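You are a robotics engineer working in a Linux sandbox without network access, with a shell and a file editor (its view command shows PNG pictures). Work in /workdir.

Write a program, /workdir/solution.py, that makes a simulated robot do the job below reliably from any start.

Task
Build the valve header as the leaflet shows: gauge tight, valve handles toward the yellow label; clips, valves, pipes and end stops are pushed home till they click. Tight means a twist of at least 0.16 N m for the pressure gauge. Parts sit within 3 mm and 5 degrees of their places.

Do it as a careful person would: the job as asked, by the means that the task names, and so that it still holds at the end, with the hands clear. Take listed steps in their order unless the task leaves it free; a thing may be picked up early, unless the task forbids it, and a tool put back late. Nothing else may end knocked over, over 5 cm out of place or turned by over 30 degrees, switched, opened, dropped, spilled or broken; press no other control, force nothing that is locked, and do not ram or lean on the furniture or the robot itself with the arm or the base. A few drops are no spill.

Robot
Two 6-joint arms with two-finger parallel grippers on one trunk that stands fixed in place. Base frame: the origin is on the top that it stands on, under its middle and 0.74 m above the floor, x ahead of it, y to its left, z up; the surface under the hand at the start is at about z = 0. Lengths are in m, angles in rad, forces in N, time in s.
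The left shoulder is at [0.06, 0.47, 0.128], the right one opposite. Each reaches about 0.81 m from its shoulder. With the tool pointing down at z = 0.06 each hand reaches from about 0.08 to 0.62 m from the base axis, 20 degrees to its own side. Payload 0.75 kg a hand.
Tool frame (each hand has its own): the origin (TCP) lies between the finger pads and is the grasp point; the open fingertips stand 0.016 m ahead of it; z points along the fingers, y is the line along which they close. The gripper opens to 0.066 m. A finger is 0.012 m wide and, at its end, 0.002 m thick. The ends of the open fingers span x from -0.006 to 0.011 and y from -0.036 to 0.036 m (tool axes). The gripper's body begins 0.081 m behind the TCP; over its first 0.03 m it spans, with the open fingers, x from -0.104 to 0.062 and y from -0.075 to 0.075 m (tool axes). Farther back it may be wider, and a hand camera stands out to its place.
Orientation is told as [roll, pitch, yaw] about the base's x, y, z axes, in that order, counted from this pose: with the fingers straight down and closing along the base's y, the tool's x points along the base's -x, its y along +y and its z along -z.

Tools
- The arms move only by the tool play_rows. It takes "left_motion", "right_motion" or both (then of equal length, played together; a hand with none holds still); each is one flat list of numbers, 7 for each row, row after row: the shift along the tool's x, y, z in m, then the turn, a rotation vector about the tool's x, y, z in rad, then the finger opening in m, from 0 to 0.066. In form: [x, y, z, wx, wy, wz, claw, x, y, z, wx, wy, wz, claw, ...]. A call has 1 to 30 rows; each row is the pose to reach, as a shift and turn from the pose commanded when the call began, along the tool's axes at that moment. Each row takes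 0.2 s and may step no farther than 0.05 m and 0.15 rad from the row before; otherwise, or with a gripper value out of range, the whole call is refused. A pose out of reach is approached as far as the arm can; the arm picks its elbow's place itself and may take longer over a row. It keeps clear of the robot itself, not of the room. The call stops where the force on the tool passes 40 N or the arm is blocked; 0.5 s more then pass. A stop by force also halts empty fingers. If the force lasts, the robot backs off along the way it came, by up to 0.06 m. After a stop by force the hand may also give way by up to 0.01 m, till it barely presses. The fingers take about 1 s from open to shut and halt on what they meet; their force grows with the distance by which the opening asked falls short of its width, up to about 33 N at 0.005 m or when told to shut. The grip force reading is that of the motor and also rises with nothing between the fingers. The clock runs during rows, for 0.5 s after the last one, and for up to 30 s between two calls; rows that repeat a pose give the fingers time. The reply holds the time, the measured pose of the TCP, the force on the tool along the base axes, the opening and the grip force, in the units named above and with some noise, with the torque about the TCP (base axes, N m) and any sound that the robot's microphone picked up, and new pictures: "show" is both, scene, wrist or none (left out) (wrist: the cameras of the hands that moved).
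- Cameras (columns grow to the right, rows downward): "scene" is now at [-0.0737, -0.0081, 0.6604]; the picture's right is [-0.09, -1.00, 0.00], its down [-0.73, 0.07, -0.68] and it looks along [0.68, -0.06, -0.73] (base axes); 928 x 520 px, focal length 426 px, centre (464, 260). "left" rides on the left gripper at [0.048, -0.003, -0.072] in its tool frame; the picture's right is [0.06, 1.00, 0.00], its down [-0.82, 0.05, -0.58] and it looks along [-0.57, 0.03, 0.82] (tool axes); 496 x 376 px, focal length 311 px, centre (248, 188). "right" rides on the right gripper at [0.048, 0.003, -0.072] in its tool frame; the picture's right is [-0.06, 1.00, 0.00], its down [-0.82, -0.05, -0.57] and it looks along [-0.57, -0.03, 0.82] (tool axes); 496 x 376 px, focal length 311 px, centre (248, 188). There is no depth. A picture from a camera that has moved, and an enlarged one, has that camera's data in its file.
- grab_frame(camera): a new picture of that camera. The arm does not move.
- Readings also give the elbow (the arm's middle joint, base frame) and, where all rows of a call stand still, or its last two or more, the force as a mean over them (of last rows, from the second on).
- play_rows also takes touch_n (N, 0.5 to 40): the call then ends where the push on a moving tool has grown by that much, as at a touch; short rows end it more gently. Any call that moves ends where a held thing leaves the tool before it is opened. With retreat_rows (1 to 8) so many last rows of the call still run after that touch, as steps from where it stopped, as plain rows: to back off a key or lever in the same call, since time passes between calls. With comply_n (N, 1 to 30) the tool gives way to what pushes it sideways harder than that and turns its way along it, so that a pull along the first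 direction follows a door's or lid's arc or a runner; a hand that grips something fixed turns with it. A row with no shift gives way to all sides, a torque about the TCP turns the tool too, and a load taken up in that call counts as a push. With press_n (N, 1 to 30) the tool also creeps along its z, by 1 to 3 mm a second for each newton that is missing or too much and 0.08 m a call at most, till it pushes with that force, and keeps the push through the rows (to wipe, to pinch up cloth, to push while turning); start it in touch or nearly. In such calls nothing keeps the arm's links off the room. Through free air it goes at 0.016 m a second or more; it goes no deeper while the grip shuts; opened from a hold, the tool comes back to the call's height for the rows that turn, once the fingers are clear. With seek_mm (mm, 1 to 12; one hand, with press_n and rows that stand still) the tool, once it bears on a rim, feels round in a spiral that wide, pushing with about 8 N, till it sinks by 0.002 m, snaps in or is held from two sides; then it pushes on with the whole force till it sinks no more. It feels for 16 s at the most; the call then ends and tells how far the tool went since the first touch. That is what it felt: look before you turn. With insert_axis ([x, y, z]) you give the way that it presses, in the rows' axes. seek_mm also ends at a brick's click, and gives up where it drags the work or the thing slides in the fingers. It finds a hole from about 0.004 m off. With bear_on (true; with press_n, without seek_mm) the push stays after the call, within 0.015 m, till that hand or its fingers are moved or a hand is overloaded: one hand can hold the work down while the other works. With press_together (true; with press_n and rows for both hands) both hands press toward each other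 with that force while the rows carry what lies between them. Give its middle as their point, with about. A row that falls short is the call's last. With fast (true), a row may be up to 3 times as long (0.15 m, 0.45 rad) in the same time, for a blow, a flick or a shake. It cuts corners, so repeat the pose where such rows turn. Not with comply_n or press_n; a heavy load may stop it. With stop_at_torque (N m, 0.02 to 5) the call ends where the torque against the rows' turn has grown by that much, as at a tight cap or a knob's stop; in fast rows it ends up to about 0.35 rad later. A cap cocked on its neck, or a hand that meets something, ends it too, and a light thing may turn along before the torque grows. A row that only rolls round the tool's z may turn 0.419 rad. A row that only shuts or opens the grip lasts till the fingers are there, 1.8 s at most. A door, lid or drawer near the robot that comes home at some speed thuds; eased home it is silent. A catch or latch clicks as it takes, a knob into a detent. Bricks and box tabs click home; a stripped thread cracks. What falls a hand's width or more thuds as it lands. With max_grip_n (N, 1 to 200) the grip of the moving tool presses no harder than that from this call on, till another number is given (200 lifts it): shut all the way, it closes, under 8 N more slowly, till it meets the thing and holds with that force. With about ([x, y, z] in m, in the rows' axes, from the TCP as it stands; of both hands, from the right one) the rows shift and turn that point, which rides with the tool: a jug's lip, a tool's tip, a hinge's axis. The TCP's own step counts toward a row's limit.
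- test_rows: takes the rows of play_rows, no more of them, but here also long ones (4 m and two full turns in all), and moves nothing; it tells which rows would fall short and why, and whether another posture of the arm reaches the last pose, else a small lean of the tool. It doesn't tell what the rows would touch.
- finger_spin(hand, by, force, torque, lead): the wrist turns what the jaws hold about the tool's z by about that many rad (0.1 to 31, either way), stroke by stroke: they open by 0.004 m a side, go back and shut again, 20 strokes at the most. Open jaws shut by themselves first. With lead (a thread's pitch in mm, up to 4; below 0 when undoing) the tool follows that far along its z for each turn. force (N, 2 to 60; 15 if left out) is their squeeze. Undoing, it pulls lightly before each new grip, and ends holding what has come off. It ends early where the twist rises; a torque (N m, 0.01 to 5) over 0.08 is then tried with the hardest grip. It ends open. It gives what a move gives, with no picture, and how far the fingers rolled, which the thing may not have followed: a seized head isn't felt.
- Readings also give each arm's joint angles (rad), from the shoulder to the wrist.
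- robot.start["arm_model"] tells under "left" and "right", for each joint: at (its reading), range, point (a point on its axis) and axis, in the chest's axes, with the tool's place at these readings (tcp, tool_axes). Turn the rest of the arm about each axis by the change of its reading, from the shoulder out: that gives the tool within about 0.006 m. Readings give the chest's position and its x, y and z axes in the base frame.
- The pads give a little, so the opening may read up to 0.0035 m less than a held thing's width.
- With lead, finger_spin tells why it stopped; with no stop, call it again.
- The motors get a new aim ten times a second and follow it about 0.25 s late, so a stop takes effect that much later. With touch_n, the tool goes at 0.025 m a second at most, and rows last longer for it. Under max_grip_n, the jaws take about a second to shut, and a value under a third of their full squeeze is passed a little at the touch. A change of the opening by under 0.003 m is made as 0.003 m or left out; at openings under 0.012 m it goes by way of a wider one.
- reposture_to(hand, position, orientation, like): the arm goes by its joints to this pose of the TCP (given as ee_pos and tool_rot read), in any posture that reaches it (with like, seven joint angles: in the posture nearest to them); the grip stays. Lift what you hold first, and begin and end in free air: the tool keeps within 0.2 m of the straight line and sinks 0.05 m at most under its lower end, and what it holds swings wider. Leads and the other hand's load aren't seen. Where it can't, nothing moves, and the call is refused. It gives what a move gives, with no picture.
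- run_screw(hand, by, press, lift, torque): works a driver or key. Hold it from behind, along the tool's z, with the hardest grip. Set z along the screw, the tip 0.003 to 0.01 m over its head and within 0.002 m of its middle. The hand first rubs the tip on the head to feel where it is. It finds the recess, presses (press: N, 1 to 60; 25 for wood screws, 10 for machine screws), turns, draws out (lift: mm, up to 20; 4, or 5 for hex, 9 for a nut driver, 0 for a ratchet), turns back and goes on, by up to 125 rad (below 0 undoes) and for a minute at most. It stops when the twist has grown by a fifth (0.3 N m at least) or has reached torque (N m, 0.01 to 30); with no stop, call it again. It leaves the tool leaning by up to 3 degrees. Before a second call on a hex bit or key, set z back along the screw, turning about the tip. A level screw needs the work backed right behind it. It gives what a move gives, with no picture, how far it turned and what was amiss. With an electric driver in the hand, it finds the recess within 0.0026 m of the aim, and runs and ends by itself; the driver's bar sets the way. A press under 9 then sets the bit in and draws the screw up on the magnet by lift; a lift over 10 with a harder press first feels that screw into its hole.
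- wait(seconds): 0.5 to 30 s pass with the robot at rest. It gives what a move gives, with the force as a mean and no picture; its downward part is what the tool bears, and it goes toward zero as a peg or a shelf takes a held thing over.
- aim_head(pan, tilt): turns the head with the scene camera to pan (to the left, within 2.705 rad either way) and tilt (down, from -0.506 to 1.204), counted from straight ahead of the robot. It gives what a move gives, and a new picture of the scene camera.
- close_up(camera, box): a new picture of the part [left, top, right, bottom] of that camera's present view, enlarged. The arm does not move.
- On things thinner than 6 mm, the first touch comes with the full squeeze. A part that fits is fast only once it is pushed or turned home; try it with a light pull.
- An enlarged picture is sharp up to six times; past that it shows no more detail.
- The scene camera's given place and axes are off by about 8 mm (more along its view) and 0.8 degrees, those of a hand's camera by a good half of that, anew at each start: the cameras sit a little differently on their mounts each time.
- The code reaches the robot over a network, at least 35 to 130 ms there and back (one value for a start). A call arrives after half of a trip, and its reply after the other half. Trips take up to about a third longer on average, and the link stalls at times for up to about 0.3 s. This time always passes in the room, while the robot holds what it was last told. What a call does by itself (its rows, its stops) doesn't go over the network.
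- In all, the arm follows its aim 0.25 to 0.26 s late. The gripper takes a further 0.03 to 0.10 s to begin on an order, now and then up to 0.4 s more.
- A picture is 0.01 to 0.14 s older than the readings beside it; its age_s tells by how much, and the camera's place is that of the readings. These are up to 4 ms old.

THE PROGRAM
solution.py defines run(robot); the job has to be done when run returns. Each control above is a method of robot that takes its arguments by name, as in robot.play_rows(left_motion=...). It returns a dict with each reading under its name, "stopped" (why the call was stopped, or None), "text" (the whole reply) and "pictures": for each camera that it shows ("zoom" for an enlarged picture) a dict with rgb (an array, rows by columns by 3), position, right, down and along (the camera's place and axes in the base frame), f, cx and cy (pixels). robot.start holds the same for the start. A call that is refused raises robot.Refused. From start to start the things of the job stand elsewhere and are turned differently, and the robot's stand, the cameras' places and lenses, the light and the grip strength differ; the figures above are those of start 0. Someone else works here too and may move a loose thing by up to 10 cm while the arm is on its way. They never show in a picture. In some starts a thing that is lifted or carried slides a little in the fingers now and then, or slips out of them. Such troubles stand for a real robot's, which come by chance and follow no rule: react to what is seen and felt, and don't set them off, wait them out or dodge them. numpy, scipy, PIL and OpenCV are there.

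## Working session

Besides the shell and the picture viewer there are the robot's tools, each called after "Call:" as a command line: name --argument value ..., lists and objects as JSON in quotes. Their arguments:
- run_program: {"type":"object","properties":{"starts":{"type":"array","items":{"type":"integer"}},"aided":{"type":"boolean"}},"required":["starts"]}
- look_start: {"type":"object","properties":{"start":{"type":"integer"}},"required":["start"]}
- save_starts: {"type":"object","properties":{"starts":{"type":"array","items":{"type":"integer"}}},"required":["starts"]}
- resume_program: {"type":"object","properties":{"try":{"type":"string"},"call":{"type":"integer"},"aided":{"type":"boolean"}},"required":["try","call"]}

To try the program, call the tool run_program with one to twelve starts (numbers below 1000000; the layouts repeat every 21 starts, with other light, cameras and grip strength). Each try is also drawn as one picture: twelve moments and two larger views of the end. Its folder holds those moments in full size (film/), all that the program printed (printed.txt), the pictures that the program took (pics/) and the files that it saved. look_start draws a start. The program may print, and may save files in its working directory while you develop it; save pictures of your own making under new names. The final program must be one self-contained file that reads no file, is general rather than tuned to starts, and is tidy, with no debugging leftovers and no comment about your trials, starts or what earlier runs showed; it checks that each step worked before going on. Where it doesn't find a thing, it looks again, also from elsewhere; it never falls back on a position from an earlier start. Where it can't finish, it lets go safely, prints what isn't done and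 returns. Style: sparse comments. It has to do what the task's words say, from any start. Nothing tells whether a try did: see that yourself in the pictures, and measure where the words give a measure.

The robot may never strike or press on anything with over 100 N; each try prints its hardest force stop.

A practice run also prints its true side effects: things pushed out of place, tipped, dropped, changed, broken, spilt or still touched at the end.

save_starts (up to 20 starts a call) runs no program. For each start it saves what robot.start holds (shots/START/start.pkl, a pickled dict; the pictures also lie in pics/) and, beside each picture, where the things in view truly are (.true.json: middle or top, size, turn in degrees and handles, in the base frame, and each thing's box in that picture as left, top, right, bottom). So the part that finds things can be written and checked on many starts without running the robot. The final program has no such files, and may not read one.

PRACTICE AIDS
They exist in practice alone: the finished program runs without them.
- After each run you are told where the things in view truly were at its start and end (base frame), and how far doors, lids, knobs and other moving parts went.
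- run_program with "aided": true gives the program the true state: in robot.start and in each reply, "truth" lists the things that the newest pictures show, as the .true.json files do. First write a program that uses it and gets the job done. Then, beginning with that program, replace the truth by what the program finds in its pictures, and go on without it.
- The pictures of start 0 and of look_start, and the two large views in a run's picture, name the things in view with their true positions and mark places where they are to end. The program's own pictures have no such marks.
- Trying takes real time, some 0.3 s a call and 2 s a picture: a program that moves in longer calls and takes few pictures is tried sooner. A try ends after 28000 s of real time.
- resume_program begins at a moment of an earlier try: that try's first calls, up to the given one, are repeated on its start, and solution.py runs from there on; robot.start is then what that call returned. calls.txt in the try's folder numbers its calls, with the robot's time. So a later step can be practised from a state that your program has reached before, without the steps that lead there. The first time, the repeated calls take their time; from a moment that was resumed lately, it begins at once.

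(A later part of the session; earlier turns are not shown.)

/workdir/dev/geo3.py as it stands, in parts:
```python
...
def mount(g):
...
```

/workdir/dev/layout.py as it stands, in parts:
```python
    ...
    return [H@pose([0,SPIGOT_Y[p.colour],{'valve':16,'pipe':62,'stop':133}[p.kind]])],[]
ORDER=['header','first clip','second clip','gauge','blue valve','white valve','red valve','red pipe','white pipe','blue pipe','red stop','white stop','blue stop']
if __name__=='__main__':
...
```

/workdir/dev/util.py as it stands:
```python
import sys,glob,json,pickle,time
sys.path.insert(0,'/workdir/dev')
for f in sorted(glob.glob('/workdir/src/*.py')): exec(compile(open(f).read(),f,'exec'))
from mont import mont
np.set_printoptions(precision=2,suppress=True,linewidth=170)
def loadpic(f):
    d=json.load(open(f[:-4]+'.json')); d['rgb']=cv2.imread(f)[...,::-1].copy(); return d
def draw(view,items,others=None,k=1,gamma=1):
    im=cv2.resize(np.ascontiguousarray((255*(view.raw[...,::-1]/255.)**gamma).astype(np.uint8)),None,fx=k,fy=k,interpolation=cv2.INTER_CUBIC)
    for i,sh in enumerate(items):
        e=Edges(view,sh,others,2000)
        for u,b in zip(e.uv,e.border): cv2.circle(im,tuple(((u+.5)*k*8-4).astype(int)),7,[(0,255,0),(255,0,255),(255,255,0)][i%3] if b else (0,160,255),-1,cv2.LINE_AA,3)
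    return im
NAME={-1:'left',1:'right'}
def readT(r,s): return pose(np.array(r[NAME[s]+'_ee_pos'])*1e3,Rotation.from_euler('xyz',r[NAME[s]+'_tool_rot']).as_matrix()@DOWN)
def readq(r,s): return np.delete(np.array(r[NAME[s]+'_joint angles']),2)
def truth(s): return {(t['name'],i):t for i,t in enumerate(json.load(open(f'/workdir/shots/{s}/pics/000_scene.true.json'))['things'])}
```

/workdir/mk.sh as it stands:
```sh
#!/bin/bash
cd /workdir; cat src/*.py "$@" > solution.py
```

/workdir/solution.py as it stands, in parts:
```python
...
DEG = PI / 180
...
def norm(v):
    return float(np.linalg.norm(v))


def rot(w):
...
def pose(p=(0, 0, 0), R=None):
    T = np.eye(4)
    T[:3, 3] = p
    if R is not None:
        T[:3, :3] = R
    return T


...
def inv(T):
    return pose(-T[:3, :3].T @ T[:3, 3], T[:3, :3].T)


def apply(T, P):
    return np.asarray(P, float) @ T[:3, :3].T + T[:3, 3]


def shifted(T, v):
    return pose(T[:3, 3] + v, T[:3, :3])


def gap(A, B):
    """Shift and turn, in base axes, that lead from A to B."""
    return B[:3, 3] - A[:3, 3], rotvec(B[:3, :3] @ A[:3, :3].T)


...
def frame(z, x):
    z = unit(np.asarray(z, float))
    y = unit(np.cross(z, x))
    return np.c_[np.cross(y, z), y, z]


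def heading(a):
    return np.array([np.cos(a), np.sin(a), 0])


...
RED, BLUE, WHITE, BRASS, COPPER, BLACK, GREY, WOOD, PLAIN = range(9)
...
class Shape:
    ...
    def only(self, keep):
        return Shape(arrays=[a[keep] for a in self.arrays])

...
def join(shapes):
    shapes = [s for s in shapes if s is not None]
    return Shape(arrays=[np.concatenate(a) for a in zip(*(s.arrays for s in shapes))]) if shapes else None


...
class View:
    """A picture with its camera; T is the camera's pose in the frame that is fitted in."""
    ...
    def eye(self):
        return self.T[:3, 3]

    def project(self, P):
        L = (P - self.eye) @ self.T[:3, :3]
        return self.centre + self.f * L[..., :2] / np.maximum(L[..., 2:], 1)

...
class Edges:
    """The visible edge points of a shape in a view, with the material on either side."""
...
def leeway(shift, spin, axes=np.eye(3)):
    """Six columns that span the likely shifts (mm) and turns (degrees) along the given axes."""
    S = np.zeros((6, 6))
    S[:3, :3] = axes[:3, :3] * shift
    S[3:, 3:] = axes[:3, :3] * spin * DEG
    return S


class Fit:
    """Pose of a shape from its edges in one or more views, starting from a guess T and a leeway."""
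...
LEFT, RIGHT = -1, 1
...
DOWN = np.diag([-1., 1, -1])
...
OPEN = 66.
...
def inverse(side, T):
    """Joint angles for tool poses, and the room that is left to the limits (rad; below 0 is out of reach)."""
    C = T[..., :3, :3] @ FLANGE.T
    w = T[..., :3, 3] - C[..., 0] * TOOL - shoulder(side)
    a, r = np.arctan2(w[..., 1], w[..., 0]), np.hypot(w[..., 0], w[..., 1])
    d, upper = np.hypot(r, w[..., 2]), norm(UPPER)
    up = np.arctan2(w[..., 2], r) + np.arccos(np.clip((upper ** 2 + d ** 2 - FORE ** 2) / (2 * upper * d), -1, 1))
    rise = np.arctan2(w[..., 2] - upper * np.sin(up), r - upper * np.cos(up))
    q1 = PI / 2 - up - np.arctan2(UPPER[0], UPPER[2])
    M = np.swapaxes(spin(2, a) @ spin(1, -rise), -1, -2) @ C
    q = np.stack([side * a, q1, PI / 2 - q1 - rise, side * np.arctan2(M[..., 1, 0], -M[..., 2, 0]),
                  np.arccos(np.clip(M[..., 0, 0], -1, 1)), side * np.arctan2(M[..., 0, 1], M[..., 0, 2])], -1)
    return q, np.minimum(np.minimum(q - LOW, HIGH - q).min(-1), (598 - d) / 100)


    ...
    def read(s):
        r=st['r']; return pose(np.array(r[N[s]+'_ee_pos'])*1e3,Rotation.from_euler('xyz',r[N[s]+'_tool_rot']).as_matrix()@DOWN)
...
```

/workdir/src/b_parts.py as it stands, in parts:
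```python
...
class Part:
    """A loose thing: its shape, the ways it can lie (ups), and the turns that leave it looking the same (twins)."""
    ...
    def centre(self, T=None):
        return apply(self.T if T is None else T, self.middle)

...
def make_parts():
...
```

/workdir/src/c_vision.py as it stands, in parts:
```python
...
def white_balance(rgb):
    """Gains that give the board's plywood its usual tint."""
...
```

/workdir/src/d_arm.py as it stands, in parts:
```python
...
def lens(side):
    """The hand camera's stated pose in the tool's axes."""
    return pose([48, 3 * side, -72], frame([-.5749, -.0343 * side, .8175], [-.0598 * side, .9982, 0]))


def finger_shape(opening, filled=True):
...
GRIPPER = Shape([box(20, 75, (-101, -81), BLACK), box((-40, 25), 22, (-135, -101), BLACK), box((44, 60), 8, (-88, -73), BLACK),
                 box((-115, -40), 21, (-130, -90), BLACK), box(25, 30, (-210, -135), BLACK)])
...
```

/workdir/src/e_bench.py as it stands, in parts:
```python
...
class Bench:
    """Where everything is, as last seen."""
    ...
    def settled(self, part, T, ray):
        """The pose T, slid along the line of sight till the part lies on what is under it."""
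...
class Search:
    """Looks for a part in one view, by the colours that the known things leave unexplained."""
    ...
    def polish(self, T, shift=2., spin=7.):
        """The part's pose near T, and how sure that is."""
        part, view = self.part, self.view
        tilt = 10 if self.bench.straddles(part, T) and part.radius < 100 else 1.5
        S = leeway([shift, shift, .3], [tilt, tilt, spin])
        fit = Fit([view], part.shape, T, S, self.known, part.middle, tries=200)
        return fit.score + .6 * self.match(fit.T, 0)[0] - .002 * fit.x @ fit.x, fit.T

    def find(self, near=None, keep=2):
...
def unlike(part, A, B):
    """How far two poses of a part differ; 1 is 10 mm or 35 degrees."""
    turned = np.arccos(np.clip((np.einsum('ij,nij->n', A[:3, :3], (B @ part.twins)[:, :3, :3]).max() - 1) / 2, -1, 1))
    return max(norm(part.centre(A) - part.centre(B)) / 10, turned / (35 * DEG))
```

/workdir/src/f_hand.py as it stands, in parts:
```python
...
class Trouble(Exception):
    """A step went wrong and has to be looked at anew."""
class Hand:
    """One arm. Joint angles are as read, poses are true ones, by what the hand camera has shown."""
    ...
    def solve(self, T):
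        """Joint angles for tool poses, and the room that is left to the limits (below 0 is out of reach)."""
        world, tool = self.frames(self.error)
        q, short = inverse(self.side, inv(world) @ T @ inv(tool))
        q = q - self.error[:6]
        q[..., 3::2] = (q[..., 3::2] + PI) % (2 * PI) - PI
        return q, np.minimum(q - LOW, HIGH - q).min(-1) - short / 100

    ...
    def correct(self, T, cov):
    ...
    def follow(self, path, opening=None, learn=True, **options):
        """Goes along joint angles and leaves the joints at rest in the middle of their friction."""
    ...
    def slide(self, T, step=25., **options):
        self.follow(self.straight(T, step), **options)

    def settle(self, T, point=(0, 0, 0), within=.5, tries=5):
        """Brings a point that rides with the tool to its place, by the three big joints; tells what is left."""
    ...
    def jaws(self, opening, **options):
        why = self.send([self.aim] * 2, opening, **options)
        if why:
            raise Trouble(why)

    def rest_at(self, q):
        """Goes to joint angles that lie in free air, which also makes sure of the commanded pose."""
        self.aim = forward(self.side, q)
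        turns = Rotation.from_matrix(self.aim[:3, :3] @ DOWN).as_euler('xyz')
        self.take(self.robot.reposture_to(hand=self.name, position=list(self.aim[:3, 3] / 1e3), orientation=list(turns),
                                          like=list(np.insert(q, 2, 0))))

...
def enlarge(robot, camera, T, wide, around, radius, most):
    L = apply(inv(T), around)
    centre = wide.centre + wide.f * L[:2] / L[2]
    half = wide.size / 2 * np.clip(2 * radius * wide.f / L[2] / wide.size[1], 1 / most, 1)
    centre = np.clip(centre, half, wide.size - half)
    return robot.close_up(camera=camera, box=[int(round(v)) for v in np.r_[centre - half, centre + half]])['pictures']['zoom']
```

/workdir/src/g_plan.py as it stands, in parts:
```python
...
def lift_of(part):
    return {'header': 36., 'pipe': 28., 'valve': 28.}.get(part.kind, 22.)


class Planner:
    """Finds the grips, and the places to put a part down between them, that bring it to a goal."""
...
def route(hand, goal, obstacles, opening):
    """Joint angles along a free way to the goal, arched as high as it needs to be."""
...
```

View /workdir/start0/pics/000_scene.png

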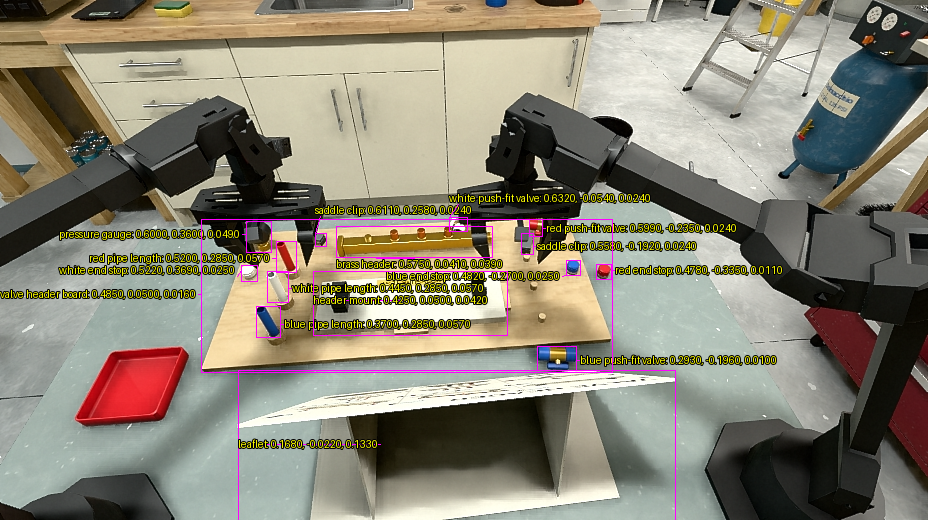

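```bash
cd /workdir; ls runs; ls runs/012_start13/pics | head -20; ls runs/012_start13/pics | tail -4; cat dev/mont.py; cat dev/t2.py
```

```text
002_start1
004_start0
005_start0
006_start1
006_start10
006_start11
006_start2
006_start21
006_start3
006_start4
006_start5
006_start6
006_start7
006_start8
006_start9
007_start0
008_start0
009_start0
010_start0
010_start21
011_start0
012_start13
012_start14
012_start15
012_start16
000_left.json
000_left.png
000_right.json
000_right.png
000_scene.json
000_scene.png
003_scene.json
003_scene.png
004_zoom.json
004_zoom.png
005_zoom.json
005_zoom.png
006_left.json
006_left.png
007_left.json
007_left.png
008_left.json
008_left.png
010_left.json
010_left.png
093_right.json
093_right.png
143_left.json
143_left.png
import sys, cv2, numpy as np
def mont(files,out,cols,scale=1.0,crop=None,labels=None):
    ims=[]
    for i,f in enumerate(files):
        im=cv2.imread(f) if isinstance(f,str) else f.copy()
        if crop: im=im[crop[1]:crop[3],crop[0]:crop[2]]
        im=cv2.resize(im,None,fx=scale,fy=scale,interpolation=cv2.INTER_AREA if scale<1 else cv2.INTER_CUBIC)
        t=labels[i] if labels else (f[-22:] if isinstance(f,str) else str(i))
        cv2.putText(im,t,(3,14),0,0.45,(0,0,0),3); cv2.putText(im,t,(3,14),0,0.45,(0,255,255),1)
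        ims.append(im)
    h=max(i.shape[0] for i in ims); w=max(i.shape[1] for i in ims)
    rows=(len(ims)+cols-1)//cols
    M=np.zeros((rows*h,cols*w,3),np.uint8)
    for k,im in enumerate(ims):
        M[k//cols*h:k//cols*h+im.shape[0],k%cols*w:k%cols*w+im.shape[1]]=im
    cv2.imwrite(out,M)
if __name__=='__main__':
    mont(sys.argv[4:],sys.argv[1],int(sys.argv[2]),float(sys.argv[3]))
exec(open("/workdir/dev/util.py").read())
D=pickle.load(open('/workdir/dev/bias.pkl','rb'))
K=np.array([1,1,1,57.3,57.3,57.3])
for d in D: d['J']=jacobian(d['s'],d['q'])
for com,soft,amp in (((0,0,-100),1,0),((0,0,-100),.01,.5),((-10,0,-110),.01,.5),((-10,0,-110),.002,.5),((-20,0,-110),.002,.5),((-20,0,-110),.01,.5),((-20,0,-110),.03,.5),((-35,0,-110),.01,.5)):
 L=[];C=[]
 for st in (13,14,15,16):
  for s in (-1,1):
    d=[x for x in D if x['st']==st and x['s']==s and x['score']>.36]
    y=np.array([np.r_[gap(x['Tr'],x['Tt'])] for x in d])
    def feats(x):
        T=x['Tr'];J=x['J']; g=-(J[2]+np.cross(J[3:].T,T[:3,:3]@com)[:,2])/1e3
        W=np.zeros((6,6)); W[:3,:3]=np.eye(3); W[3:,3:]=np.eye(3)/57.3; W[:3,3:]=np.cross(np.eye(3),T[:3,3]-[425,0,14]).T/57.3
        Tl=np.zeros((6,6)); Tl[:3,:3]=T[:3,:3]; Tl[3:,3:]=T[:3,:3]/57.3
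        return np.hstack([J/57.3*2,W*[8,8,5,.1,.1,.5],Tl*[1,1,1,.3,.3,.3],(J*g/57.3)[:,1:5]*[2,2,5,5],(J*np.tanh(g/soft)/57.3*amp)[:,3:],J[:,5:]*x['dir'][5]/57.3*.15])
    A=np.concatenate([feats(x) for x in d]); w=np.tile(K*[1,1,1,4,4,4],len(d))/.7
    Aw=A*w[:,None]; H=np.linalg.inv(Aw.T@Aw+np.eye(A.shape[1])); c=H@Aw.T@(y.ravel()*w)
    r=(y.ravel()-A@c).reshape(-1,6)
    loo=np.array([np.linalg.solve(np.eye(6)-A[6*i:6*i+6]@H@Aw[6*i:6*i+6].T*w[:6],r[i]) for i in range(len(d))]); L.append(loo); C.append(c[18:25]*[2,2,5,5,amp,amp,amp])
 L=np.concatenate(L); print(com,soft,np.sqrt((L**2).mean(0))*K,np.median(abs(L),0)*K*1.48,np.mean(C,0))
```

```bash
cd /workdir; python3 dev/mont.py view/a.png 2 0.75 runs/012_start13/pics/003_scene.png runs/012_start13/pics/004_zoom.png runs/012_start13/pics/005_zoom.png runs/012_start13/pics/143_left.png; python3 -c "
import pickle
L=pickle.load(open('runs/012_start13/log.pkl','rb'))
print({k:v for k,v in L[0]['r'].items() if k!='pictures'})"; cat runs/012_start13/calls.txt | head -8
```

```text
{'stopped': None, 'clock': 2.0, 'left_ee_pos': [0.3528, 0.5393, 0.2633], 'left_tool_rot': [-0.003, 0.021, -0.003], 'left_force': [8.4, 1.1, 3.2], 'left_torque': [0.0, -0.02, 0.1], 'left_width': 0.066, 'left_finger_force': 0.0, 'left_joint angles': [-0.232, -0.175, 0.0, 1.648, -0.002, 1.689, -0.236], 'left_elbow': [0.0661, 0.4722, 0.4341], 'right_ee_pos': [0.3397, -0.0881, 0.2266], 'right_tool_rot': [-0.017, 0.016, 0.007], 'right_force': [-0.3, -0.9, -0.7], 'right_torque': [-0.05, -0.02, 0.0], 'right_width': 0.066, 'right_finger_force': 0.2, 'right_joint angles': [0.937, 0.445, 0.0, 0.948, 0.003, 1.772, 0.929], 'right_elbow': [0.1679, -0.323, 0.3728], 'chest position': [-0.0001, -0.0002, 0.128], 'chest axes': [[1.0, 0.0001, 0.0], [-0.0001, 1.0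, 0.0], [0.0, 0.0, 1.0]], 'head pan, tilt': [0.267, 1.005]}
1 2.0 s reposture_to
2 4.1 s reposture_to
3 5.4 s aim_head
4 5.5 s close_up
5 5.6 s close_up
6 7.0 s play_rows
7 9.0 s play_rows
8 10.6 s play_rows
```

View /workdir/view/a.png

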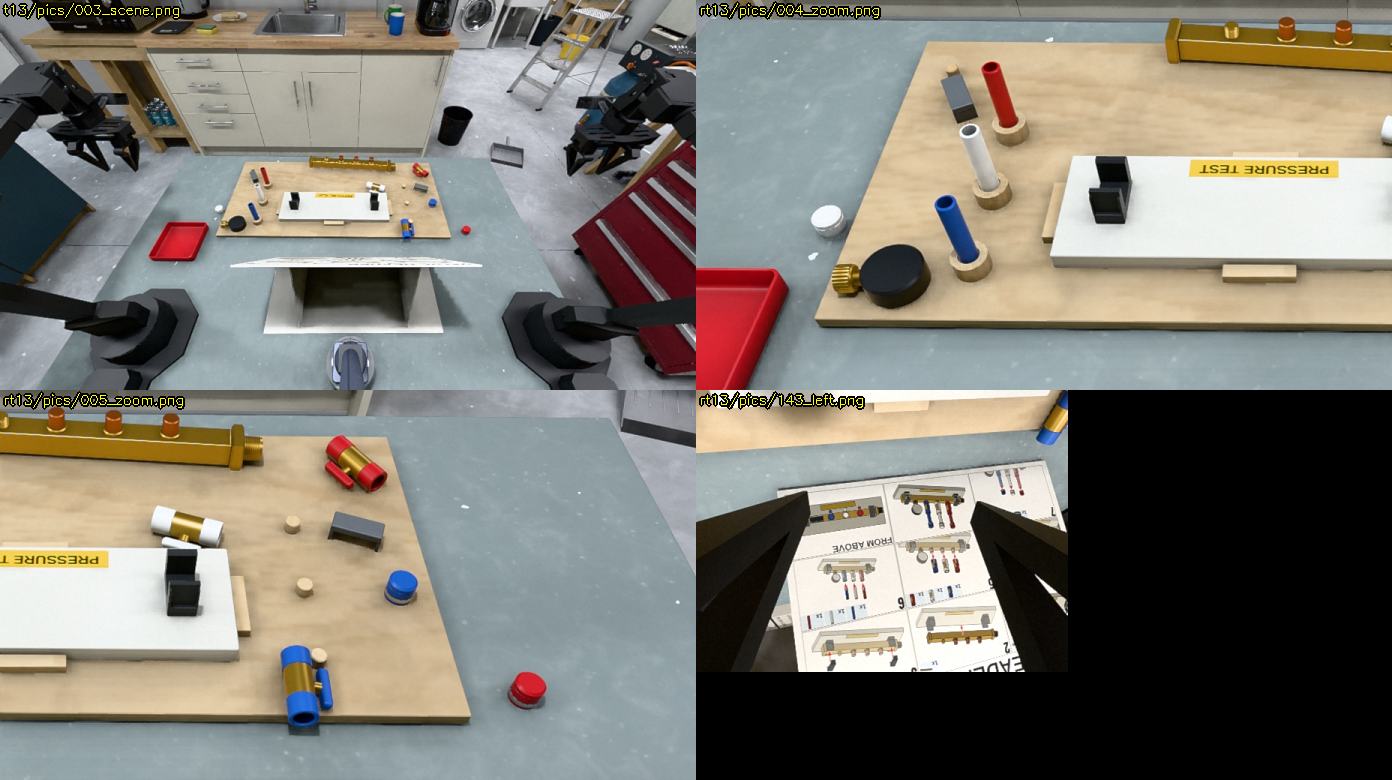

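```bash
cd /workdir; python3 -c "
import pickle
L=pickle.load(open('runs/012_start13/log.pkl','rb'))
print([l['r'].get('head pan, tilt') for l in L][::12])
print(pickle.load(open('shots/13/start.pkl','rb'))['head pan, tilt'])
print([(l['tag'],l['r']['stopped']) for l in L if l['r']['stopped']][:3])
print(sorted({k for l in L for k in l['r']}))
"; cat dev/t.py | head -60; cat dev/bias.py | head -40
```

```text
[[0.267, 1.005], [0.002, 0.848], [0.002, 0.848], [0.002, 0.848], [0.002, 0.848], [0.002, 0.848], [0.002, 0.848], [0.002, 0.848], [0.002, 0.848], [0.002, 0.848]]
[0.267, 1.005]
[('press', 'stopped in row 2 (right hand): the force on the tool passed its limit at 45 N (the readings are from after the stop); the commanded pose is now the measured one')]
['3.77 times; it has an f, cx and cy of its own', 'chest axes', 'chest position', 'clock', 'head pan, tilt', "left joints allow a turn about the tool's z of", 'left_ee_pos', 'left_elbow', 'left_finger_force', 'left_force', 'left_joint angles', 'left_mean force', 'left_tool_rot', 'left_torque', 'left_width', 'pictures', "right joints allow a turn about the tool's z of", 'right_ee_pos', 'right_elbow', 'right_finger_force', 'right_force', 'right_joint angles', 'right_mean force', 'right_tool_rot', 'right_torque', 'right_width', 'stopped', 'stopped in row 2 (right hand)', 'stops so far']
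exec(open("/workdir/dev/util.py").read())
ims=[]
for st,my in {13:50,14:50,15:0,16:50}.items():
    log=pickle.load(open(f'/workdir/runs/012_start{st}/log.pkl','rb')); t0=time.time()
    gain=white_balance(log[3]['r']['pictures']['zoom']['rgb'])
    vs=[View(log[2]['r']['pictures']['scene'],gain)]+[View(log[i]['r']['pictures']['zoom'],gain) for i in (3,4)]
    b=Bench(); mp=Part('mount',MOUNT,(0,0,16),(Z,))
    sc,T=Search(vs[0],b,mp).find(); print(st,gain,'mount',round(sc,2),T[:3,3],T[:3,0],time.time()-t0)
    M=pose([425,my,14]); f=Fit(vs[:1],BOARD+MOUNT,M,leeway(10,.8)); f=Fit(vs[1:],BOARD+MOUNT,f.T,leeway(3,.3))
    for v in vs: v.T=M@inv(f.T)@v.told
    b.board=b.mount=M; b.clutter=[TRAY.at(M@pose([-125,445,-14]))]
    tr=[t for t in truth(st).values()]
    for p in b.parts:
        t0=time.time()
        if p.kind=='pipe': res=[Search(vs[1],b,p).polish(M@pose([HOLDER_X[p.colour],235,0]))]
        else: res=[Search(v,b,p).find() for v in vs[1:]]
        sc,T=max(res,key=lambda r:r[0])
        if T is not None:
            T=b.settled(p,T,p.centre(T)-vs[0].eye); p.T=T if sc>.3 else None
            c=p.centre(T); e=min([np.array(t['centre'])*1e3-c for t in tr if p.kind in t['name']],key=norm)
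            (p.kind!='pipe') and print('  ',p.name,np.array([r[0] for r in res]),c,T[:3,2],'err',e,round(time.time()-t0,1))
        else: print('  ',p.name,'none')
    ims+=[draw(v,[p.shape.at(p.T) for p in b.parts if p.T is not None],b.base()) for v in vs[1:]]
mont([i[:470] for i in ims],'/workdir/view/a.png',2,.9)
exec(open("/workdir/dev/util.py").read())
out=[]
for st,my in {13:50,14:50,15:0,16:50}.items():
    log=pickle.load(open(f'/workdir/runs/012_start{st}/log.pkl','rb'))
    gain=white_balance(log[3]['r']['pictures']['zoom']['rgb'])
    vs=[View(log[2]['r']['pictures']['scene'],gain)]+[View(log[i]['r']['pictures']['zoom'],gain) for i in (3,4)]
    b=Bench(); M=pose([425,my,14]); f=Fit(vs[:1],BOARD+MOUNT,M,leeway(10,.8)); f=Fit(vs[1:],BOARD+MOUNT,f.T,leeway(3,.3))
    for v in vs: v.T=M@inv(f.T)@v.told
    b.board=b.mount=M; b.clutter=[TRAY.at(M@pose([-125,445,-14]))]
    for p in b.parts:
        if p.kind=='pipe': p.T=M@pose([HOLDER_X[p.colour],235,0]); continue
        sc,T=max([Search(v,b,p).find() for v in vs[1:]],key=lambda r:r[0]); p.T=b.settled(p,T,p.centre(T)-vs[0].eye)
    W=b.shape()
    for s in (-1,1):
        es=[e for e in log if e['tag']=='fingers' and e['side']==s]
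        v=View(es[0]['r']['pictures'][NAME[s]]); v.T=lens(s)
        f=Fit([v],finger_shape(66,False),np.eye(4),leeway(4,.3)); L=inv(f.T)@lens(s)
        looks=[e for e in log if e['tag']=='look' and e['side']==s and e['r']['pictures']]
        gain=white_balance(np.concatenate([e['r']['pictures'][NAME[s]]['rgb'] for e in looks[:3]]))
        sc=[]
        for e in looks:
            v=View(e['r']['pictures'][NAME[s]],gain); Tr=v.told@inv(lens(s)); v.T=Tr@L
            fs=[Fit([v],W,np.eye(4),leeway(7,2),finger_shape(66).at(Tr),about=Tr[:3,3]) for _ in range(2)]
            f=max(fs,key=lambda f:f.score); Tt=inv(f.T)@Tr; sc.append(f.score)
            out.append(dict(st=st,s=s,Tr=Tr,Tt=Tt,score=f.score,cov=f.cov,dir=np.sign(inverse(s,e['cmd'])[0]-e['q0']),q=inverse(s,Tr)[0]))
        print(st,s,L[:3,3],np.array(sc))
pickle.dump(out,open('/workdir/dev/bias.pkl','wb'))
```

```bash
cd /workdir; cat > src/h_eyes.py <<'EOF'


# ---------------------------------------------------------------- looking

def park_pose(side):
    return pose([350, -540 * side, 270], DOWN)


class Eyes:
    """Keeps the bench and the hands' true poses up to date from pictures."""

    def __init__(self, robot, bench, hands):
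        self.robot, self.bench, self.hands = robot, bench, hands
        self.gain, self.fix = 1., np.eye(4)

    def arms(self):
        return join([hand.shape() for hand in self.hands])

    def scene(self, around, radius):
        view = View(enlarge(self.robot, 'scene', self.wide.T, self.wide, around, radius, 6), self.gain)
        view.T = self.fix @ view.told
        return view

    def tiles(self):
        return [self.scene(np.array([450., y, 20]), 165) for y in (230, -230)]

    def find_bench(self):
        """Finds the mount and what stands about, and by them how the scene camera sits."""
        bench = self.bench
        for pan, tilt in ((0, .85), (0, .8), (.08, .9), (-.08, .85)):
            picture = self.robot.aim_head(pan=pan, tilt=tilt)['pictures']['scene']
            self.wide, self.fix = View(picture), np.eye(4)
            self.gain = white_balance(self.scene(MIDDLE, 120).raw)
            self.wide, tiles = View(picture, self.gain), self.tiles()
            score, T = Search(self.wide, Bench(), Part('mount', MOUNT, (0, 0, 16), (Z,))).find()
            if T is not None:
                T = pose([T[0, 3], T[1, 3], BOARD_TOP], frame(Z, T[:3, 0] * np.sign(T[0, 0])))
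                fit = Fit([self.wide], BOARD + MOUNT, T, leeway(8, 1.5))
                fit = Fit(tiles, BOARD + MOUNT, fit.T, leeway(3, .3))
                if fit.score > .25:
                    break
        else:
            raise Trouble('the mount is not to be seen')
        bench.board = bench.mount = pose([*fit.T[:2, 3], BOARD_TOP], frame(Z, fit.T[:3, 0]))
        self.fix = bench.board @ inv(fit.T)
        for view in tiles + [self.wide]:
            view.T = self.fix @ view.told
        stands = [Fit([self.wide], LEAFLET, pose([x, y, 0]), leeway([12, 12, .5], [.1, .1, 3]), tries=200)
                  for x in (165, 195) for y in range(-120, 181, 25)]
        bench.clutter = [LEAFLET.at(max(stands, key=lambda f: f.score).T)]
        score, T = Search(self.wide, bench, Part('tray', TRAY, (0, 0, 13), (Z,))).find()
        if score > .25:
            bench.clutter.append(TRAY.at(T))
        self.survey(tiles)

    def spot(self, view, part, hidden, T=None):
        """Looks for a part in a view, first where it is thought to be."""
        search = Search(view, self.bench, part, hidden)
        found = (0., None) if T is None else search.polish(T, 3)
        if found[0] < .75:
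            found = max(found, search.find(None if T is None else part.centre(T)), key=lambda f: f[0])
        return found

    def note(self, part, T, eye):
        part.T = T if part.kind == 'pipe' and T[2, 2] > .9 else self.bench.settled(part, T, part.centre(T) - eye)

    def in_holder(self, part):
        return self.bench.board @ pose([HOLDER_X[part.colour], 235, 0])

    def survey(self, tiles=None):
        """Looks for all loose parts with the scene camera."""
        tiles, hidden = tiles or self.tiles(), self.arms()
        loose = [p for p in self.bench.parts if not p.home and all(hand.held is not p for hand in self.hands)]
        lost = []
        for part in loose:
            T = self.in_holder(part) if part.T is None and part.kind == 'pipe' else part.T
            if T is None:
                lost.append(part)
                continue
            view = min(tiles, key=lambda v: norm(v.project(part.centre(T)) - v.centre * 0 - v.size / 2))
            score, T = Search(view, self.bench, part, hidden).polish(T)
            if score < FOUND:
                part.T = None
                lost.append(part)
            elif part.T is None:
                part.T = T
        for part in lost:
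            found = sorted((self.spot(view, part, hidden) for view in tiles), key=lambda f: -f[0])
            for score, T in found:
                if score > .2 and self.inspect(part, T):
                    break

    def inspect(self, part, T):
        """A close look with the scene camera at where a part may be."""
        view = self.scene(part.centre(T), part.radius + 25)
        search = Search(view, self.bench, part, self.arms())
        score, T = max(search.polish(T, 3), search.find(part.centre(T)), key=lambda f: f[0])
        if score > FOUND:
            self.note(part, T, view.eye)
        return score > FOUND

    def carried(self, hand):
        shape = finger_shape(hand.width).at(hand.pose())
        return shape + (hand.held and hand.held.shape.at(hand.pose() @ inv(hand.grip)))

    def locate(self, hand, view=None, without=None):
        """Corrects the hand's pose by what its camera shows of the bench."""
        view = view or hand.view()
        T, S = hand.pose(), hand.leeway()
        view.T = T @ hand.lens
        world = self.bench.shape(hand.held, without).near(T[:3, 3], 450)
        rough = np.abs(S[:3]).max() > 4
        fits = [Fit([view], world, np.eye(4), S, self.carried(hand), T[:3, 3], tries=1200 if rough else 400) for _ in range(1 + 2 * rough)]
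        fit = max(fits, key=lambda f: f.score)
        if fit.score > .2 and fit.count > 40:
            hand.correct(inv(fit.T) @ T, 4 * fit.cov + np.diag([.3] * 3 + [.1 * DEG] * 3) ** 2)
            view.T = hand.pose() @ hand.lens
        return view

    def calibrate(self, hand, shots):
        """From pictures with joint angles and openings: how the camera sits on the hand, then the arm's errors."""
        hand.gain = white_balance(np.concatenate([picture['rgb'] for picture, _, _ in shots]))
        views = [View(picture, hand.gain) for picture, _, _ in shots]
        T, S = np.eye(4), leeway(4, .3)
        for view, (_, _, width) in zip(views, shots):
            view.T = lens(hand.side)
            fit = Fit([view], finger_shape(width, False), T, S)
            if fit.score > .25:
                T, S = fit.T, np.linalg.cholesky(2 * fit.cov)
        hand.lens, hand.wide = inv(T) @ lens(hand.side), views[0]
        now = hand.q, hand.width
        for view, (_, hand.q, hand.width) in zip(views, shots):
            self.locate(hand, view)
        hand.q, hand.width = now

    def refit_grip(self, hand, views, T, wide=1.):
        """The held part's pose in views in which the tool is at T."""
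        part = hand.held
        S = leeway(np.array([2.5, .6, 2.5]) * wide, np.array([2.5, 7, 2.5]) * wide, T)
        pinch = apply(hand.grip, PAD)
        others = finger_shape(hand.width).at(T) + GRIPPER.at(T) + self.bench.shape(part).near(T[:3, 3], 120)
        return Fit(views, part.shape, T @ inv(hand.grip), S, others, pinch)

    def check_grip(self, hand):
        part = hand.held
        view = hand.view(part.centre(hand.pose() @ inv(hand.grip)), part.radius + 8)
        T = hand.pose()
        fit = self.refit_grip(hand, [view], T)
        if fit.score < .35:
            fit = max([fit] + [self.refit_grip(hand, [view], T, wide) for wide in (2, 3.5)], key=lambda f: f.score)
        if fit.score > .25:
            hand.grip = inv(fit.T) @ T
        return fit.score

    def register(self, view, target, about, S, hidden):
        """Moves a view's camera so that the view agrees with the target."""
        fit = Fit([view], target, np.eye(4), S, hidden, about, tries=250)
        if fit.score > .2:
            view.T = inv(fit.T) @ view.T
        return fit.score > .2

    def held_pose(self, hand, spot, reach):
        """The held part's pose against what lies within reach of a spot, seen from the hand and from the head."""
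        part = hand.held
        near, far = hand.view(spot + 6 * Z, reach), self.scene(spot + 15 * Z, reach + 20)
        target = self.bench.shape(part).near(spot, reach + 30)
        target = target.only(target.stuff != WOOD)
        self.register(near, target, spot, leeway(1.2, .3), self.carried(hand))
        seen = self.register(far, target, spot, leeway(1.5, .1), self.carried(hand) + self.arms())
        T = near.T @ inv(hand.lens)
        fit = self.refit_grip(hand, [near, far][:1 + seen], T, .6)
        if fit.score < .3:
            fit = max([fit] + [self.refit_grip(hand, [near, far][:1 + seen], T, wide) for wide in (1.5, 3)], key=lambda f: f.score)
        hand.grip = inv(fit.T) @ T
        return fit.T, fit.score
EOF
cat > src/i_job.py <<'EOF'


# ---------------------------------------------------------------- the job

ORDER = ['header', 'first clip', 'second clip', 'gauge', 'blue valve', 'white valve', 'red valve',
         'red pipe', 'white pipe', 'blue pipe', 'red stop', 'white stop', 'blue stop']
SEAT = {'header': 40.7, 'clip': 43., 'gauge': 14., 'valve': 16., 'pipe': 46., 'stop': 69.}
DEPTH = {'header': 28., 'clip': 13., 'gauge': 11., 'valve': 17., 'pipe': 16., 'stop': 16.}
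WEIGHT = {'header': 4., 'gauge': 1.}


class Job:
    def __init__(self, robot):
        self.robot, self.bench = robot, Bench()
        self.hands = [Hand(robot, side) for side in (LEFT, RIGHT)]
        self.eyes = Eyes(robot, self.bench, self.hands)

    def other(self, hand):
        return self.hands[hand is self.hands[0]]

    def travel(self, hand, T, opening=None):
        q, room = hand.solve(T)
        if room < -.05:
            raise Trouble('out of reach')
        obstacles = self.bench.shape(hand.held) + self.other(hand).shape()
        hand.follow(route(hand, q, obstacles, hand.width if opening is None else opening), opening)

    def park(self, hand):
        if norm(hand.pose()[:3, 3] - park_pose(hand.side)[:3, 3]) > 60:
            self.travel(hand, park_pose(hand.side))

    def prepare(self):
        for hand in self.hands:
            hand.rest_at(inverse(hand.side, park_pose(hand.side))[0])
        self.eyes.find_bench()
        middle = self.bench.mount[:3, 3]
        for hand in self.hands:
            shots, s = [], hand.side
            for at, lean, yaw, opening in (((-60, -120, 200), (0, 0), 0, OPEN), ((-10, -40, 170), (.1, .5), .9, 44),
                                           ((0, -130, 150), (.4, .4), -.3, 28)):
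                R = frame([lean[0], lean[1] * s, -1], -heading(yaw * s))
                self.travel(hand, pose(middle + np.array(at) * [1, s, 1], R), opening)
                shots.append((self.robot.grab_frame(camera=hand.name)['pictures'][hand.name], hand.q, hand.width))
            self.eyes.calibrate(hand, shots)
            self.park(hand)

    def goals(self, part):
        bench = self.bench
        if part.kind == 'header':
            return [bench.mount @ pose(SEAT['header'] * Z)]
        if part.kind == 'clip':
            places = [bench.mount @ pose([0, y, SEAT['clip']]) for y in (-SADDLE_Y, SADDLE_Y)]
            return [T for T in places if not any(p.kind == 'clip' and p.home and norm((p.T - T)[:3, 3]) < 20 for p in bench.parts)]
        header = bench['header'].T
        if part.kind == 'gauge':
            return [header @ pose([0, STUD_Y, SEAT['gauge']], rot(a * DEG * Z)) for a in range(0, 360, 15)]
        kinds = ['valve', 'pipe', 'stop']
        return [header @ pose([0, SPIGOT_Y[part.colour], sum(SEAT[k] for k in kinds[:kinds.index(part.kind) + 1])])]

    def planner(self, part):
        goals = self.goals(part)
        return Planner(self.bench, self.hands, part, goals, [goals[0] @ FLIP] * (part.kind == 'header'))

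    def pick(self, part):
        """Takes the part; tells with which hand and whether the grip will do to fit it."""
        eyes = self.eyes
        hand, G, width, firm = self.planner(part).pick()
        self.park(self.other(hand))
        opening = min(width + SPARE, OPEN)
        self.travel(hand, part.T @ G @ pose(-BACK * Z), opening)
        for back in (BACK, 22):
            if back < BACK:
                hand.slide(part.T @ G @ pose(-back * Z), 15)
            eyes.locate(hand)
            view = hand.view(part.centre(), part.radius + 12)
            score, T = eyes.spot(view, part, eyes.carried(hand), part.T)
            if score < FOUND or unlike(part, T, part.T) > 1:
                raise Trouble(f'the {part.name} is not as it was')
            part.T = max(T @ part.twins, key=lambda A: np.trace(A[:3, :3].T @ part.T[:3, :3]))
        hand.slide(part.T @ G, 8)
        hand.settle(part.T @ G, PAD, 1.2, 2)
        hand.jaws(0)
        if abs(hand.width + 1.5 - width) > 4:
            raise Trouble(f'the grip on the {part.name} missed')
        hand.held, hand.grip, hand.load = part, inv(part.T) @ hand.pose(), WEIGHT.get(part.kind, 0.)
        hand.grip = hand.grip @ pose((inv(hand.grip) @ G)[1, 3] * Y)
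        hand.slide(shifted(hand.pose(), lift_of(part) * Z), 8)
        eyes.check_grip(hand)
        return hand, firm

    def release(self, hand):
        part = hand.held
        part.T = hand.pose() @ inv(hand.grip)
        hand.load = 0.
        hand.jaws(min(hand.width + SPARE + 1.5, OPEN))
        hand.held = None
        hand.slide(hand.pose() @ pose(-BACK * Z), 12)

    def put_down(self, hand, T):
        part = hand.held
        self.travel(hand, shifted(T, lift_of(part) * Z) @ hand.grip)
        self.eyes.locate(hand)
        self.eyes.check_grip(hand)
        hand.slide(shifted(T, 5 * Z) @ hand.grip, 10)
        hand.slide(shifted(T, -1 * Z) @ hand.grip, 2)
        self.release(hand)

    def align(self, hand, goal, height, reach=35, within=.4):
        """Brings the held part to a height over its goal; returns the tool's pose for the goal."""
        part = hand.held
        want = shifted(goal, height * Z)
        for _ in range(5):
            T, score = self.eyes.held_pose(hand, want[:3, 3], reach)
            if part.round:
                want = pose(want[:3, 3], frame(want[:3, 2], T[:3, 0]))
            v, w = gap(T, want)
            tool = want @ inv(T) @ hand.pose()
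            if norm(v[:2]) < within and abs(v[2]) < 2 and norm(w) < 1.5 * DEG:
                break
            if norm(w) > 1.2 * DEG or norm(v) > 3:
                hand.slide(tool, 5)
            hand.settle(tool, apply(inv(hand.grip), np.zeros(3)), .35)
        return shifted(tool, -height * Z)

    def fit_part(self, hand, goal):
        part = hand.held
        depth = DEPTH[part.kind]
        self.travel(hand, shifted(goal, (depth + 14) * Z) @ hand.grip)
        self.eyes.locate(hand)
        self.eyes.check_grip(hand)
        hand.slide(shifted(goal, (depth + 4) * Z) @ hand.grip, 6)
        tool = self.align(hand, goal, depth + 4, 150 if part.kind == 'header' else 35)
        self.seat(hand, tool, goal)

    def seat(self, hand, tool, goal):
        part = hand.held
        hand.slide(tool, 3)
        self.release(hand)
        part.T, part.home = goal, True

    def install(self, part):
        for _ in range(5):
            hand, firm = self.pick(part)
            T, final = self.planner(part).put(hand, firm)
            if final:
                return self.fit_part(hand, T)
            self.put_down(hand, T)
EOF
cat > dev/tail.py <<'EOF'


# ======== DEV
import pickle, time, os, traceback, json
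np.set_printoptions(precision=1,suppress=True,linewidth=200)
LOGF=open('log.txt','w'); T00=time.time()
def log(*a): print(f'[{PX.n}]',*a,file=LOGF,flush=True)
class Proxy:
    n=0; truth=None; clock=0
    def bind(s,r,n0): s.r=r; s.start=r.start; s.Refused=r.Refused; s.n=n0; s.n0=n0; s.wait_t=0
    def __getattr__(s,k):
        if k.startswith('__') or k=='r': raise AttributeError(k)
        def call(**kw):
            t=time.time(); rep=getattr(s.r,k)(**kw); s.n+=1; s.wait_t+=time.time()-t
            s.clock=rep.get('clock',s.clock)
            if rep.get('truth'): s.truth=rep['truth']
            odd=[l for l in rep['text'].splitlines() if any(w in l.lower() for w in ('sound','heard','click','thud','microph','left the','slid','reach'))]
            if odd or rep['stopped']: log('   !',k,rep['stopped'],odd)
            return rep
        return call
    def __reduce__(s): return (getpx,())
def getpx(): return PX
PX=Proxy()
def draw(view,items,others=None):
    im=np.ascontiguousarray((view.rgb[...,::-1]*255).astype(np.uint8))
    for i,sh in enumerate(items):
        e=Edges(view,sh,others,2000)
        for u,b in zip(e.uv,e.border): cv2.circle(im,tuple((u*8).astype(int)),6,[(0,255,0),(255,0,255)][i%2] if b else (0,160,255),-1,cv2.LINE_AA,3)
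    return im
def tru(part):
    th=PX.truth or []
    th=th['things'] if isinstance(th,dict) else th
    c=[t for t in th if part.kind in t['name'] and (part.colour or '') in t['name'] and 'mount' not in t['name'] and 'board' not in t['name']]
    return [(np.array(t['centre'])*1e3,t['yaw'],t['tilt']) for t in c]
def wrap(cls,name,after=None,before=None):
    f=getattr(cls,name)
    def g(*a,**k):
        b=before(*a,**k) if before else None
        r=f(*a,**k)
        if after: after(r,b,*a,**k)
        return r
    setattr(cls,name,g)
def D(A,B): v,w=gap(A,B); return f'{v}{w/DEG}'
LAST=[]
wrap(Fit,'__init__',lambda r,b,s,*a,**k:(LAST.append(s),LAST.__delitem__(slice(0,-8))))
def snap(tag,fit):
    for i,v in enumerate(fit.views): cv2.imwrite(f'o{PX.n:04d}_{tag}{i}.jpg',draw(v,[fit.shape.at(fit.T)],fit.others))
wrap(Eyes,'locate',lambda r,b,s,h,*a,**k:(log('  locate',h.name,'%.2f n%d'%(LAST[-1].score,LAST[-1].count),D(b,h.pose())),snap('loc',LAST[-1])),lambda s,h,*a,**k:h.pose())
wrap(Eyes,'calibrate',lambda r,b,s,h,*a:log('lens',h.name,D(lens(h.side),h.lens),h.error[:6]/DEG,h.error[6:9]))
def _spot(r,b,s,view,part,hidden,T=None):
    if T is not None:
        log('  spot',part.name,'%.2f'%r[0],r[1] is not None and D(T,r[1]))
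        if r[1] is not None: cv2.imwrite(f'o{PX.n:04d}_spot.jpg',draw(view,[part.shape.at(r[1])],hidden))
wrap(Eyes,'spot',_spot)
wrap(Eyes,'check_grip',lambda r,b,s,h,*a:(log('  grip %.2f w%.1f'%(r,h.width),D(inv(b),inv(h.grip)),tru(h.held)),snap('grip',LAST[-1])),lambda s,h,*a:h.grip)
wrap(Eyes,'register',lambda r,b,s,v,t,about,*a:(log('    reg %.2f'%LAST[-1].score,(LAST[-1].S@LAST[-1].x)[:3]),snap('reg%d'%(v.size[0]>600),LAST[-1])))
wrap(Eyes,'held_pose',lambda r,b,s,h,spot,*a:(log('  held %.2f'%r[1],'off',r[0][:3,3]-spot,'tilt',r[0][:2,2]/DEG,'yaw %.1f'%(np.arctan2(r[0][1,0],r[0][0,0])/DEG),'dgrip',D(inv(b),inv(h.grip)),tru(h.held)),snap('held',LAST[-1])),lambda s,h,*a:h.grip)
wrap(Planner,'pick',lambda r,b,s:log('plan',s.part.name,r[0].name,'w',r[2],'firm',r[3],'cost %.1f'%s.total,'z',(s.part.T@r[1])[:3,2]*10,'at',s.part.centre(),'%.0fs'%(time.time()-b)),lambda s:time.time())
wrap(Planner,'put',lambda r,b,s,h,f:log(' put',r[1],r[0][:3,3],'z',(r[0]@h.grip)[:3,2]*10,'%.0fs'%(time.time()-b)),lambda *a:time.time())
wrap(Hand,'settle',lambda r,b,s,*a:log('    settle',r,PX.n-b),lambda *a:PX.n)
wrap(Hand,'slide',lambda r,b,s,T,*a,**k:log('    slide',D(T,s.pose()),'F',s.force))
wrap(Hand,'jaws',lambda r,b,s,o,**k:log('    jaws',o,'-> %.1f'%s.width,s.reply[s.name+'_finger_force']))
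def _bench(r,b,s):
    log('mount',s.bench.mount[:3,3],'clutter',[c.c[0] for c in s.bench.clutter])
    for p in s.bench.parts: log(' ',p.name,p.T is not None and (p.centre(),p.T[:3,2]*10))
    cv2.imwrite('o0000_bench.jpg',draw(s.wide,[s.bench.shape()]))
wrap(Eyes,'find_bench',_bench)
def save(job,tag,extra=None):
    for v in [job.eyes.wide]+[h.wide for h in job.hands]: v.fields={}; v.stuff=v.rgb=v.smooth=v.raw=None
    for h in job.hands: h.reply={}
    pickle.dump((PX.n,todict(job),extra),open(f'state{PX.n}.pkl','wb')); log('SAVED',tag,PX.n,'t=%.0f real=%.0f robot=%.0f'%(PX.clock,time.time()-T00,PX.wait_t))
CL={c.__name__:c for c in (Job,Eyes,Hand,Bench,Part,Shape,View,Grips)}
def todict(o,memo=None):
    memo={} if memo is None else memo
    if id(o) in memo: return memo[id(o)]
    if o is PX: return '<robot>'
    if type(o).__name__ in CL:
        d=memo[id(o)]={'__cls':type(o).__name__}
        d.update({k:todict(v,memo) for k,v in vars(o).items() if k not in ('grips','marks')}); return d
    if isinstance(o,list): l=memo[id(o)]=[]; l+=[todict(v,memo) for v in o]; return l
    return o
def fromdict(o,memo):
    if id(o) in memo: return memo[id(o)]
    if isinstance(o,str) and o=='<robot>': return PX
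    if isinstance(o,dict) and '__cls' in o:
        x=memo[id(o)]=object.__new__(CL[o['__cls']]); x.marks=None
        vars(x).update({k:fromdict(v,memo) for k,v in o.items() if k!='__cls'}); return x
    if isinstance(o,list): l=memo[id(o)]=[]; l+=[fromdict(v,memo) for v in o]; return l
    return o
def load(robot,path):
    n,d,extra=pickle.load(open(path,'rb')); PX.bind(robot,n); job=fromdict(d,{})
    for p,new in zip(job.bench.parts,make_parts()):
        vars(p).update({k:v for k,v in vars(new).items() if k not in vars(p) or k in('shape','skin','rests','twins','middle','radius')})
    return job,extra
def run(robot):
    PX.bind(robot,0)
    try: main(robot)
    except Exception: s=traceback.format_exc(); log(s); print(s[-600:])
    log('END t=%.0f real=%.0f robot=%.0f'%(PX.clock,time.time()-T00,PX.wait_t))
EOF
cat > dev/x.py <<'EOF'
def main(robot):
    job=Job(PX); job.prepare(); save(job,'prepared')
    job.install(job.bench['header']); save(job,'header')
EOF
./mk.sh dev/tail.py dev/x.py; python3 -c "import ast;ast.parse(open('solution.py').read())"
```

```text
(no output)
```

Call:
run_program --starts '[0,2]' --aided true

```text
start 0: the program ran to its end; ended at 91 s after 55 calls; force stops 0; side effects: none; picture: runs/013_start0/film.png
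truly, at the start (base frame, m): brass header middle [0.575, 0.041, 0.039], turned 90.0 degrees; saddle clip middle [0.558, -0.192, 0.024], turned -107.0 degrees; saddle clip middle [0.611, 0.258, 0.024], turned -19.0 degrees; pressure gauge middle [0.6, 0.36, 0.049], turned 90.0 degrees; red push-fit valve middle [0.599, -0.235, 0.024], turned 164.0 degrees; white push-fit valve middle [0.632, -0.054, 0.024], turned 69.0 degrees; blue push-fit valve middle [0.293, -0.196, 0.01], turned 173.0 degrees; red pipe length middle [0.52, 0.285, 0.057], turned 90.0 degrees; white pipe length middle [0.445, 0.285, 0.057], turned 90.0 degrees; blue pipe length middle [0.37, 0.285, 0.057], turned 90.0 degrees; red end stop middle [0.478, -0.335, 0.011], turned 102.0 degrees; white end stop middle [0.522, 0.369, 0.025], turned 15.0 degrees; blue end stop middle [0.482, -0.27, 0.025], turned -21.0 degrees; leaflet middle [0.168, -0.022, 0.133], turned 92.0 degrees; header mount middle [0.425, 0.05, 0.042], turned 90.0 degrees; valve header board middle [0.485, 0.05, 0.016], turned 90.0 degrees
truly, at the end (base frame, m): brass header middle [0.568, 0.041, 0.039], turned 90.0 degrees; saddle clip middle [0.558, -0.192, 0.024], turned -107.0 degrees; saddle clip middle [0.611, 0.258, 0.024], turned -19.0 degrees; pressure gauge middle [0.6, 0.36, 0.049], turned 90.0 degrees; red push-fit valve middle [0.599, -0.235, 0.024], turned 164.0 degrees; white push-fit valve middle [0.632, -0.054, 0.024], turned 69.0 degrees; blue push-fit valve middle [0.293, -0.196, 0.01], turned 173.0 degrees; red pipe length middle [0.52, 0.285, 0.057], turned 90.0 degrees; white pipe length middle [0.445, 0.285, 0.057], turned 90.0 degrees; blue pipe length middle [0.37, 0.285, 0.057], turned 90.0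 degrees; red end stop middle [0.478, -0.335, 0.011], turned 102.0 degrees; white end stop middle [0.522, 0.369, 0.025], turned 15.0 degrees; blue end stop middle [0.482, -0.27, 0.025], turned -22.0 degrees; valve header board middle [0.485, 0.05, 0.016], turned 90.0 degrees; header mount middle [0.425, 0.05, 0.042], turned 90.0 degrees; leaflet middle [0.168, -0.022, 0.133], turned 92.0 degrees
Traceback (most recent call last):
  File "solution.py", line 1739, in run
    try: main(robot)
         ~~~~^^^^^^^
  File "solution.py", line 1744, in main
    job.install(job.bench['header']); save(job,'header')
    ~~~~~~~~~~~^^^^^^^^^^^^^^^^^^^^^
  File "solution.py", line 1638, in install
    hand, firm = self.pick(part)
                 ~~~~~~~~~^^^^^^
  File "solution.py", line 1573, in pick
    raise Trouble(f'the {part.name} is not as it was')
<run_path>.Trouble: the header is not as it was

start 2: the program ran to its end; ended at 64 s after 37 calls; force stops 0; side effects: none; picture: runs/013_start2/film.png
truly, at the start (base frame, m): brass header middle [0.575, 0.041, 0.039], turned 90.0 degrees; saddle clip middle [0.496, -0.232, 0.024], turned 131.0 degrees; saddle clip middle [0.64, 0.295, 0.016], turned 89.0 degrees; pressure gauge middle [0.354, 0.359, 0.025], turned 148.0 degrees; red push-fit valve middle [0.527, -0.185, 0.045], turned 90.0 degrees; white push-fit valve middle [0.472, -0.169, 0.024], turned 178.0 degrees; blue push-fit valve middle [0.386, -0.212, 0.024], turned -52.0 degrees; red pipe length middle [0.52, 0.285, 0.057], turned 90.0 degrees; white pipe length middle [0.445, 0.285, 0.057], turned 90.0 degrees; blue pipe length middle [0.37, 0.285, 0.057], turned 90.0 degrees; red end stop middle [0.672, -0.035, 0.011],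 turned -67.0 degrees; white end stop middle [0.479, 0.416, 0.011], turned -64.0 degrees; blue end stop middle [0.391, -0.297, 0.025], turned 128.0 degrees; leaflet middle [0.186, 0.146, 0.133], turned 88.0 degrees; header mount middle [0.425, 0.05, 0.042], turned 90.0 degrees; valve header board middle [0.485, 0.05, 0.016], turned 90.0 degrees
truly, at the end (base frame, m): brass header middle [0.575, 0.041, 0.039], turned 90.0 degrees; saddle clip middle [0.496, -0.232, 0.024], turned 131.0 degrees; saddle clip middle [0.64, 0.295, 0.016], turned 89.0 degrees; pressure gauge middle [0.354, 0.359, 0.025], turned 148.0 degrees; red push-fit valve middle [0.527, -0.185, 0.045], turned 90.0 degrees; white push-fit valve middle [0.472, -0.169, 0.024], turned 178.0 degrees; blue push-fit valve middle [0.386, -0.212, 0.024], turned -52.0 degrees; red pipe length middle [0.52, 0.285, 0.057], turned 90.0 degrees; white pipe length middle [0.445, 0.285, 0.057], turned 90.0 degrees; blue pipe length middle [0.37, 0.285, 0.057], turned 90.0 degrees; red end stop middle [0.672, -0.035, 0.011], turned -67.0 degrees; white end stop middle [0.479, 0.416, 0.011], turned -64.0 degrees; blue end stop middle [0.391, -0.297, 0.025], turned 128.0 degrees; valve header board middle [0.485, 0.05, 0.016], turned 90.0 degrees; header mount middle [0.425, 0.05, 0.042], turned 90.0 degrees; scrap tray middle [0.3, 0.495, 0.013], turned 90.0 degrees
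Traceback (most recent call last):
  File "solution.py", line 1739, in run
    try: main(robot)
         ~~~~^^^^^^^
  File "solution.py", line 1744, in main
    job.install(job.bench['header']); save(job,'header')
    ~~~~~~~~~~~^^^^^^^^^^^^^^^^^^^^^
  File "solution.py", line 1638, in install
    hand, firm = self.pick(part)
                 ~~~~~~~~~^^^^^^
  File "solution.py", line 1573, in pick
    raise Trouble(f'the {part.name} is not as it was')
<run_path>.Trouble: the header is not as it was
```

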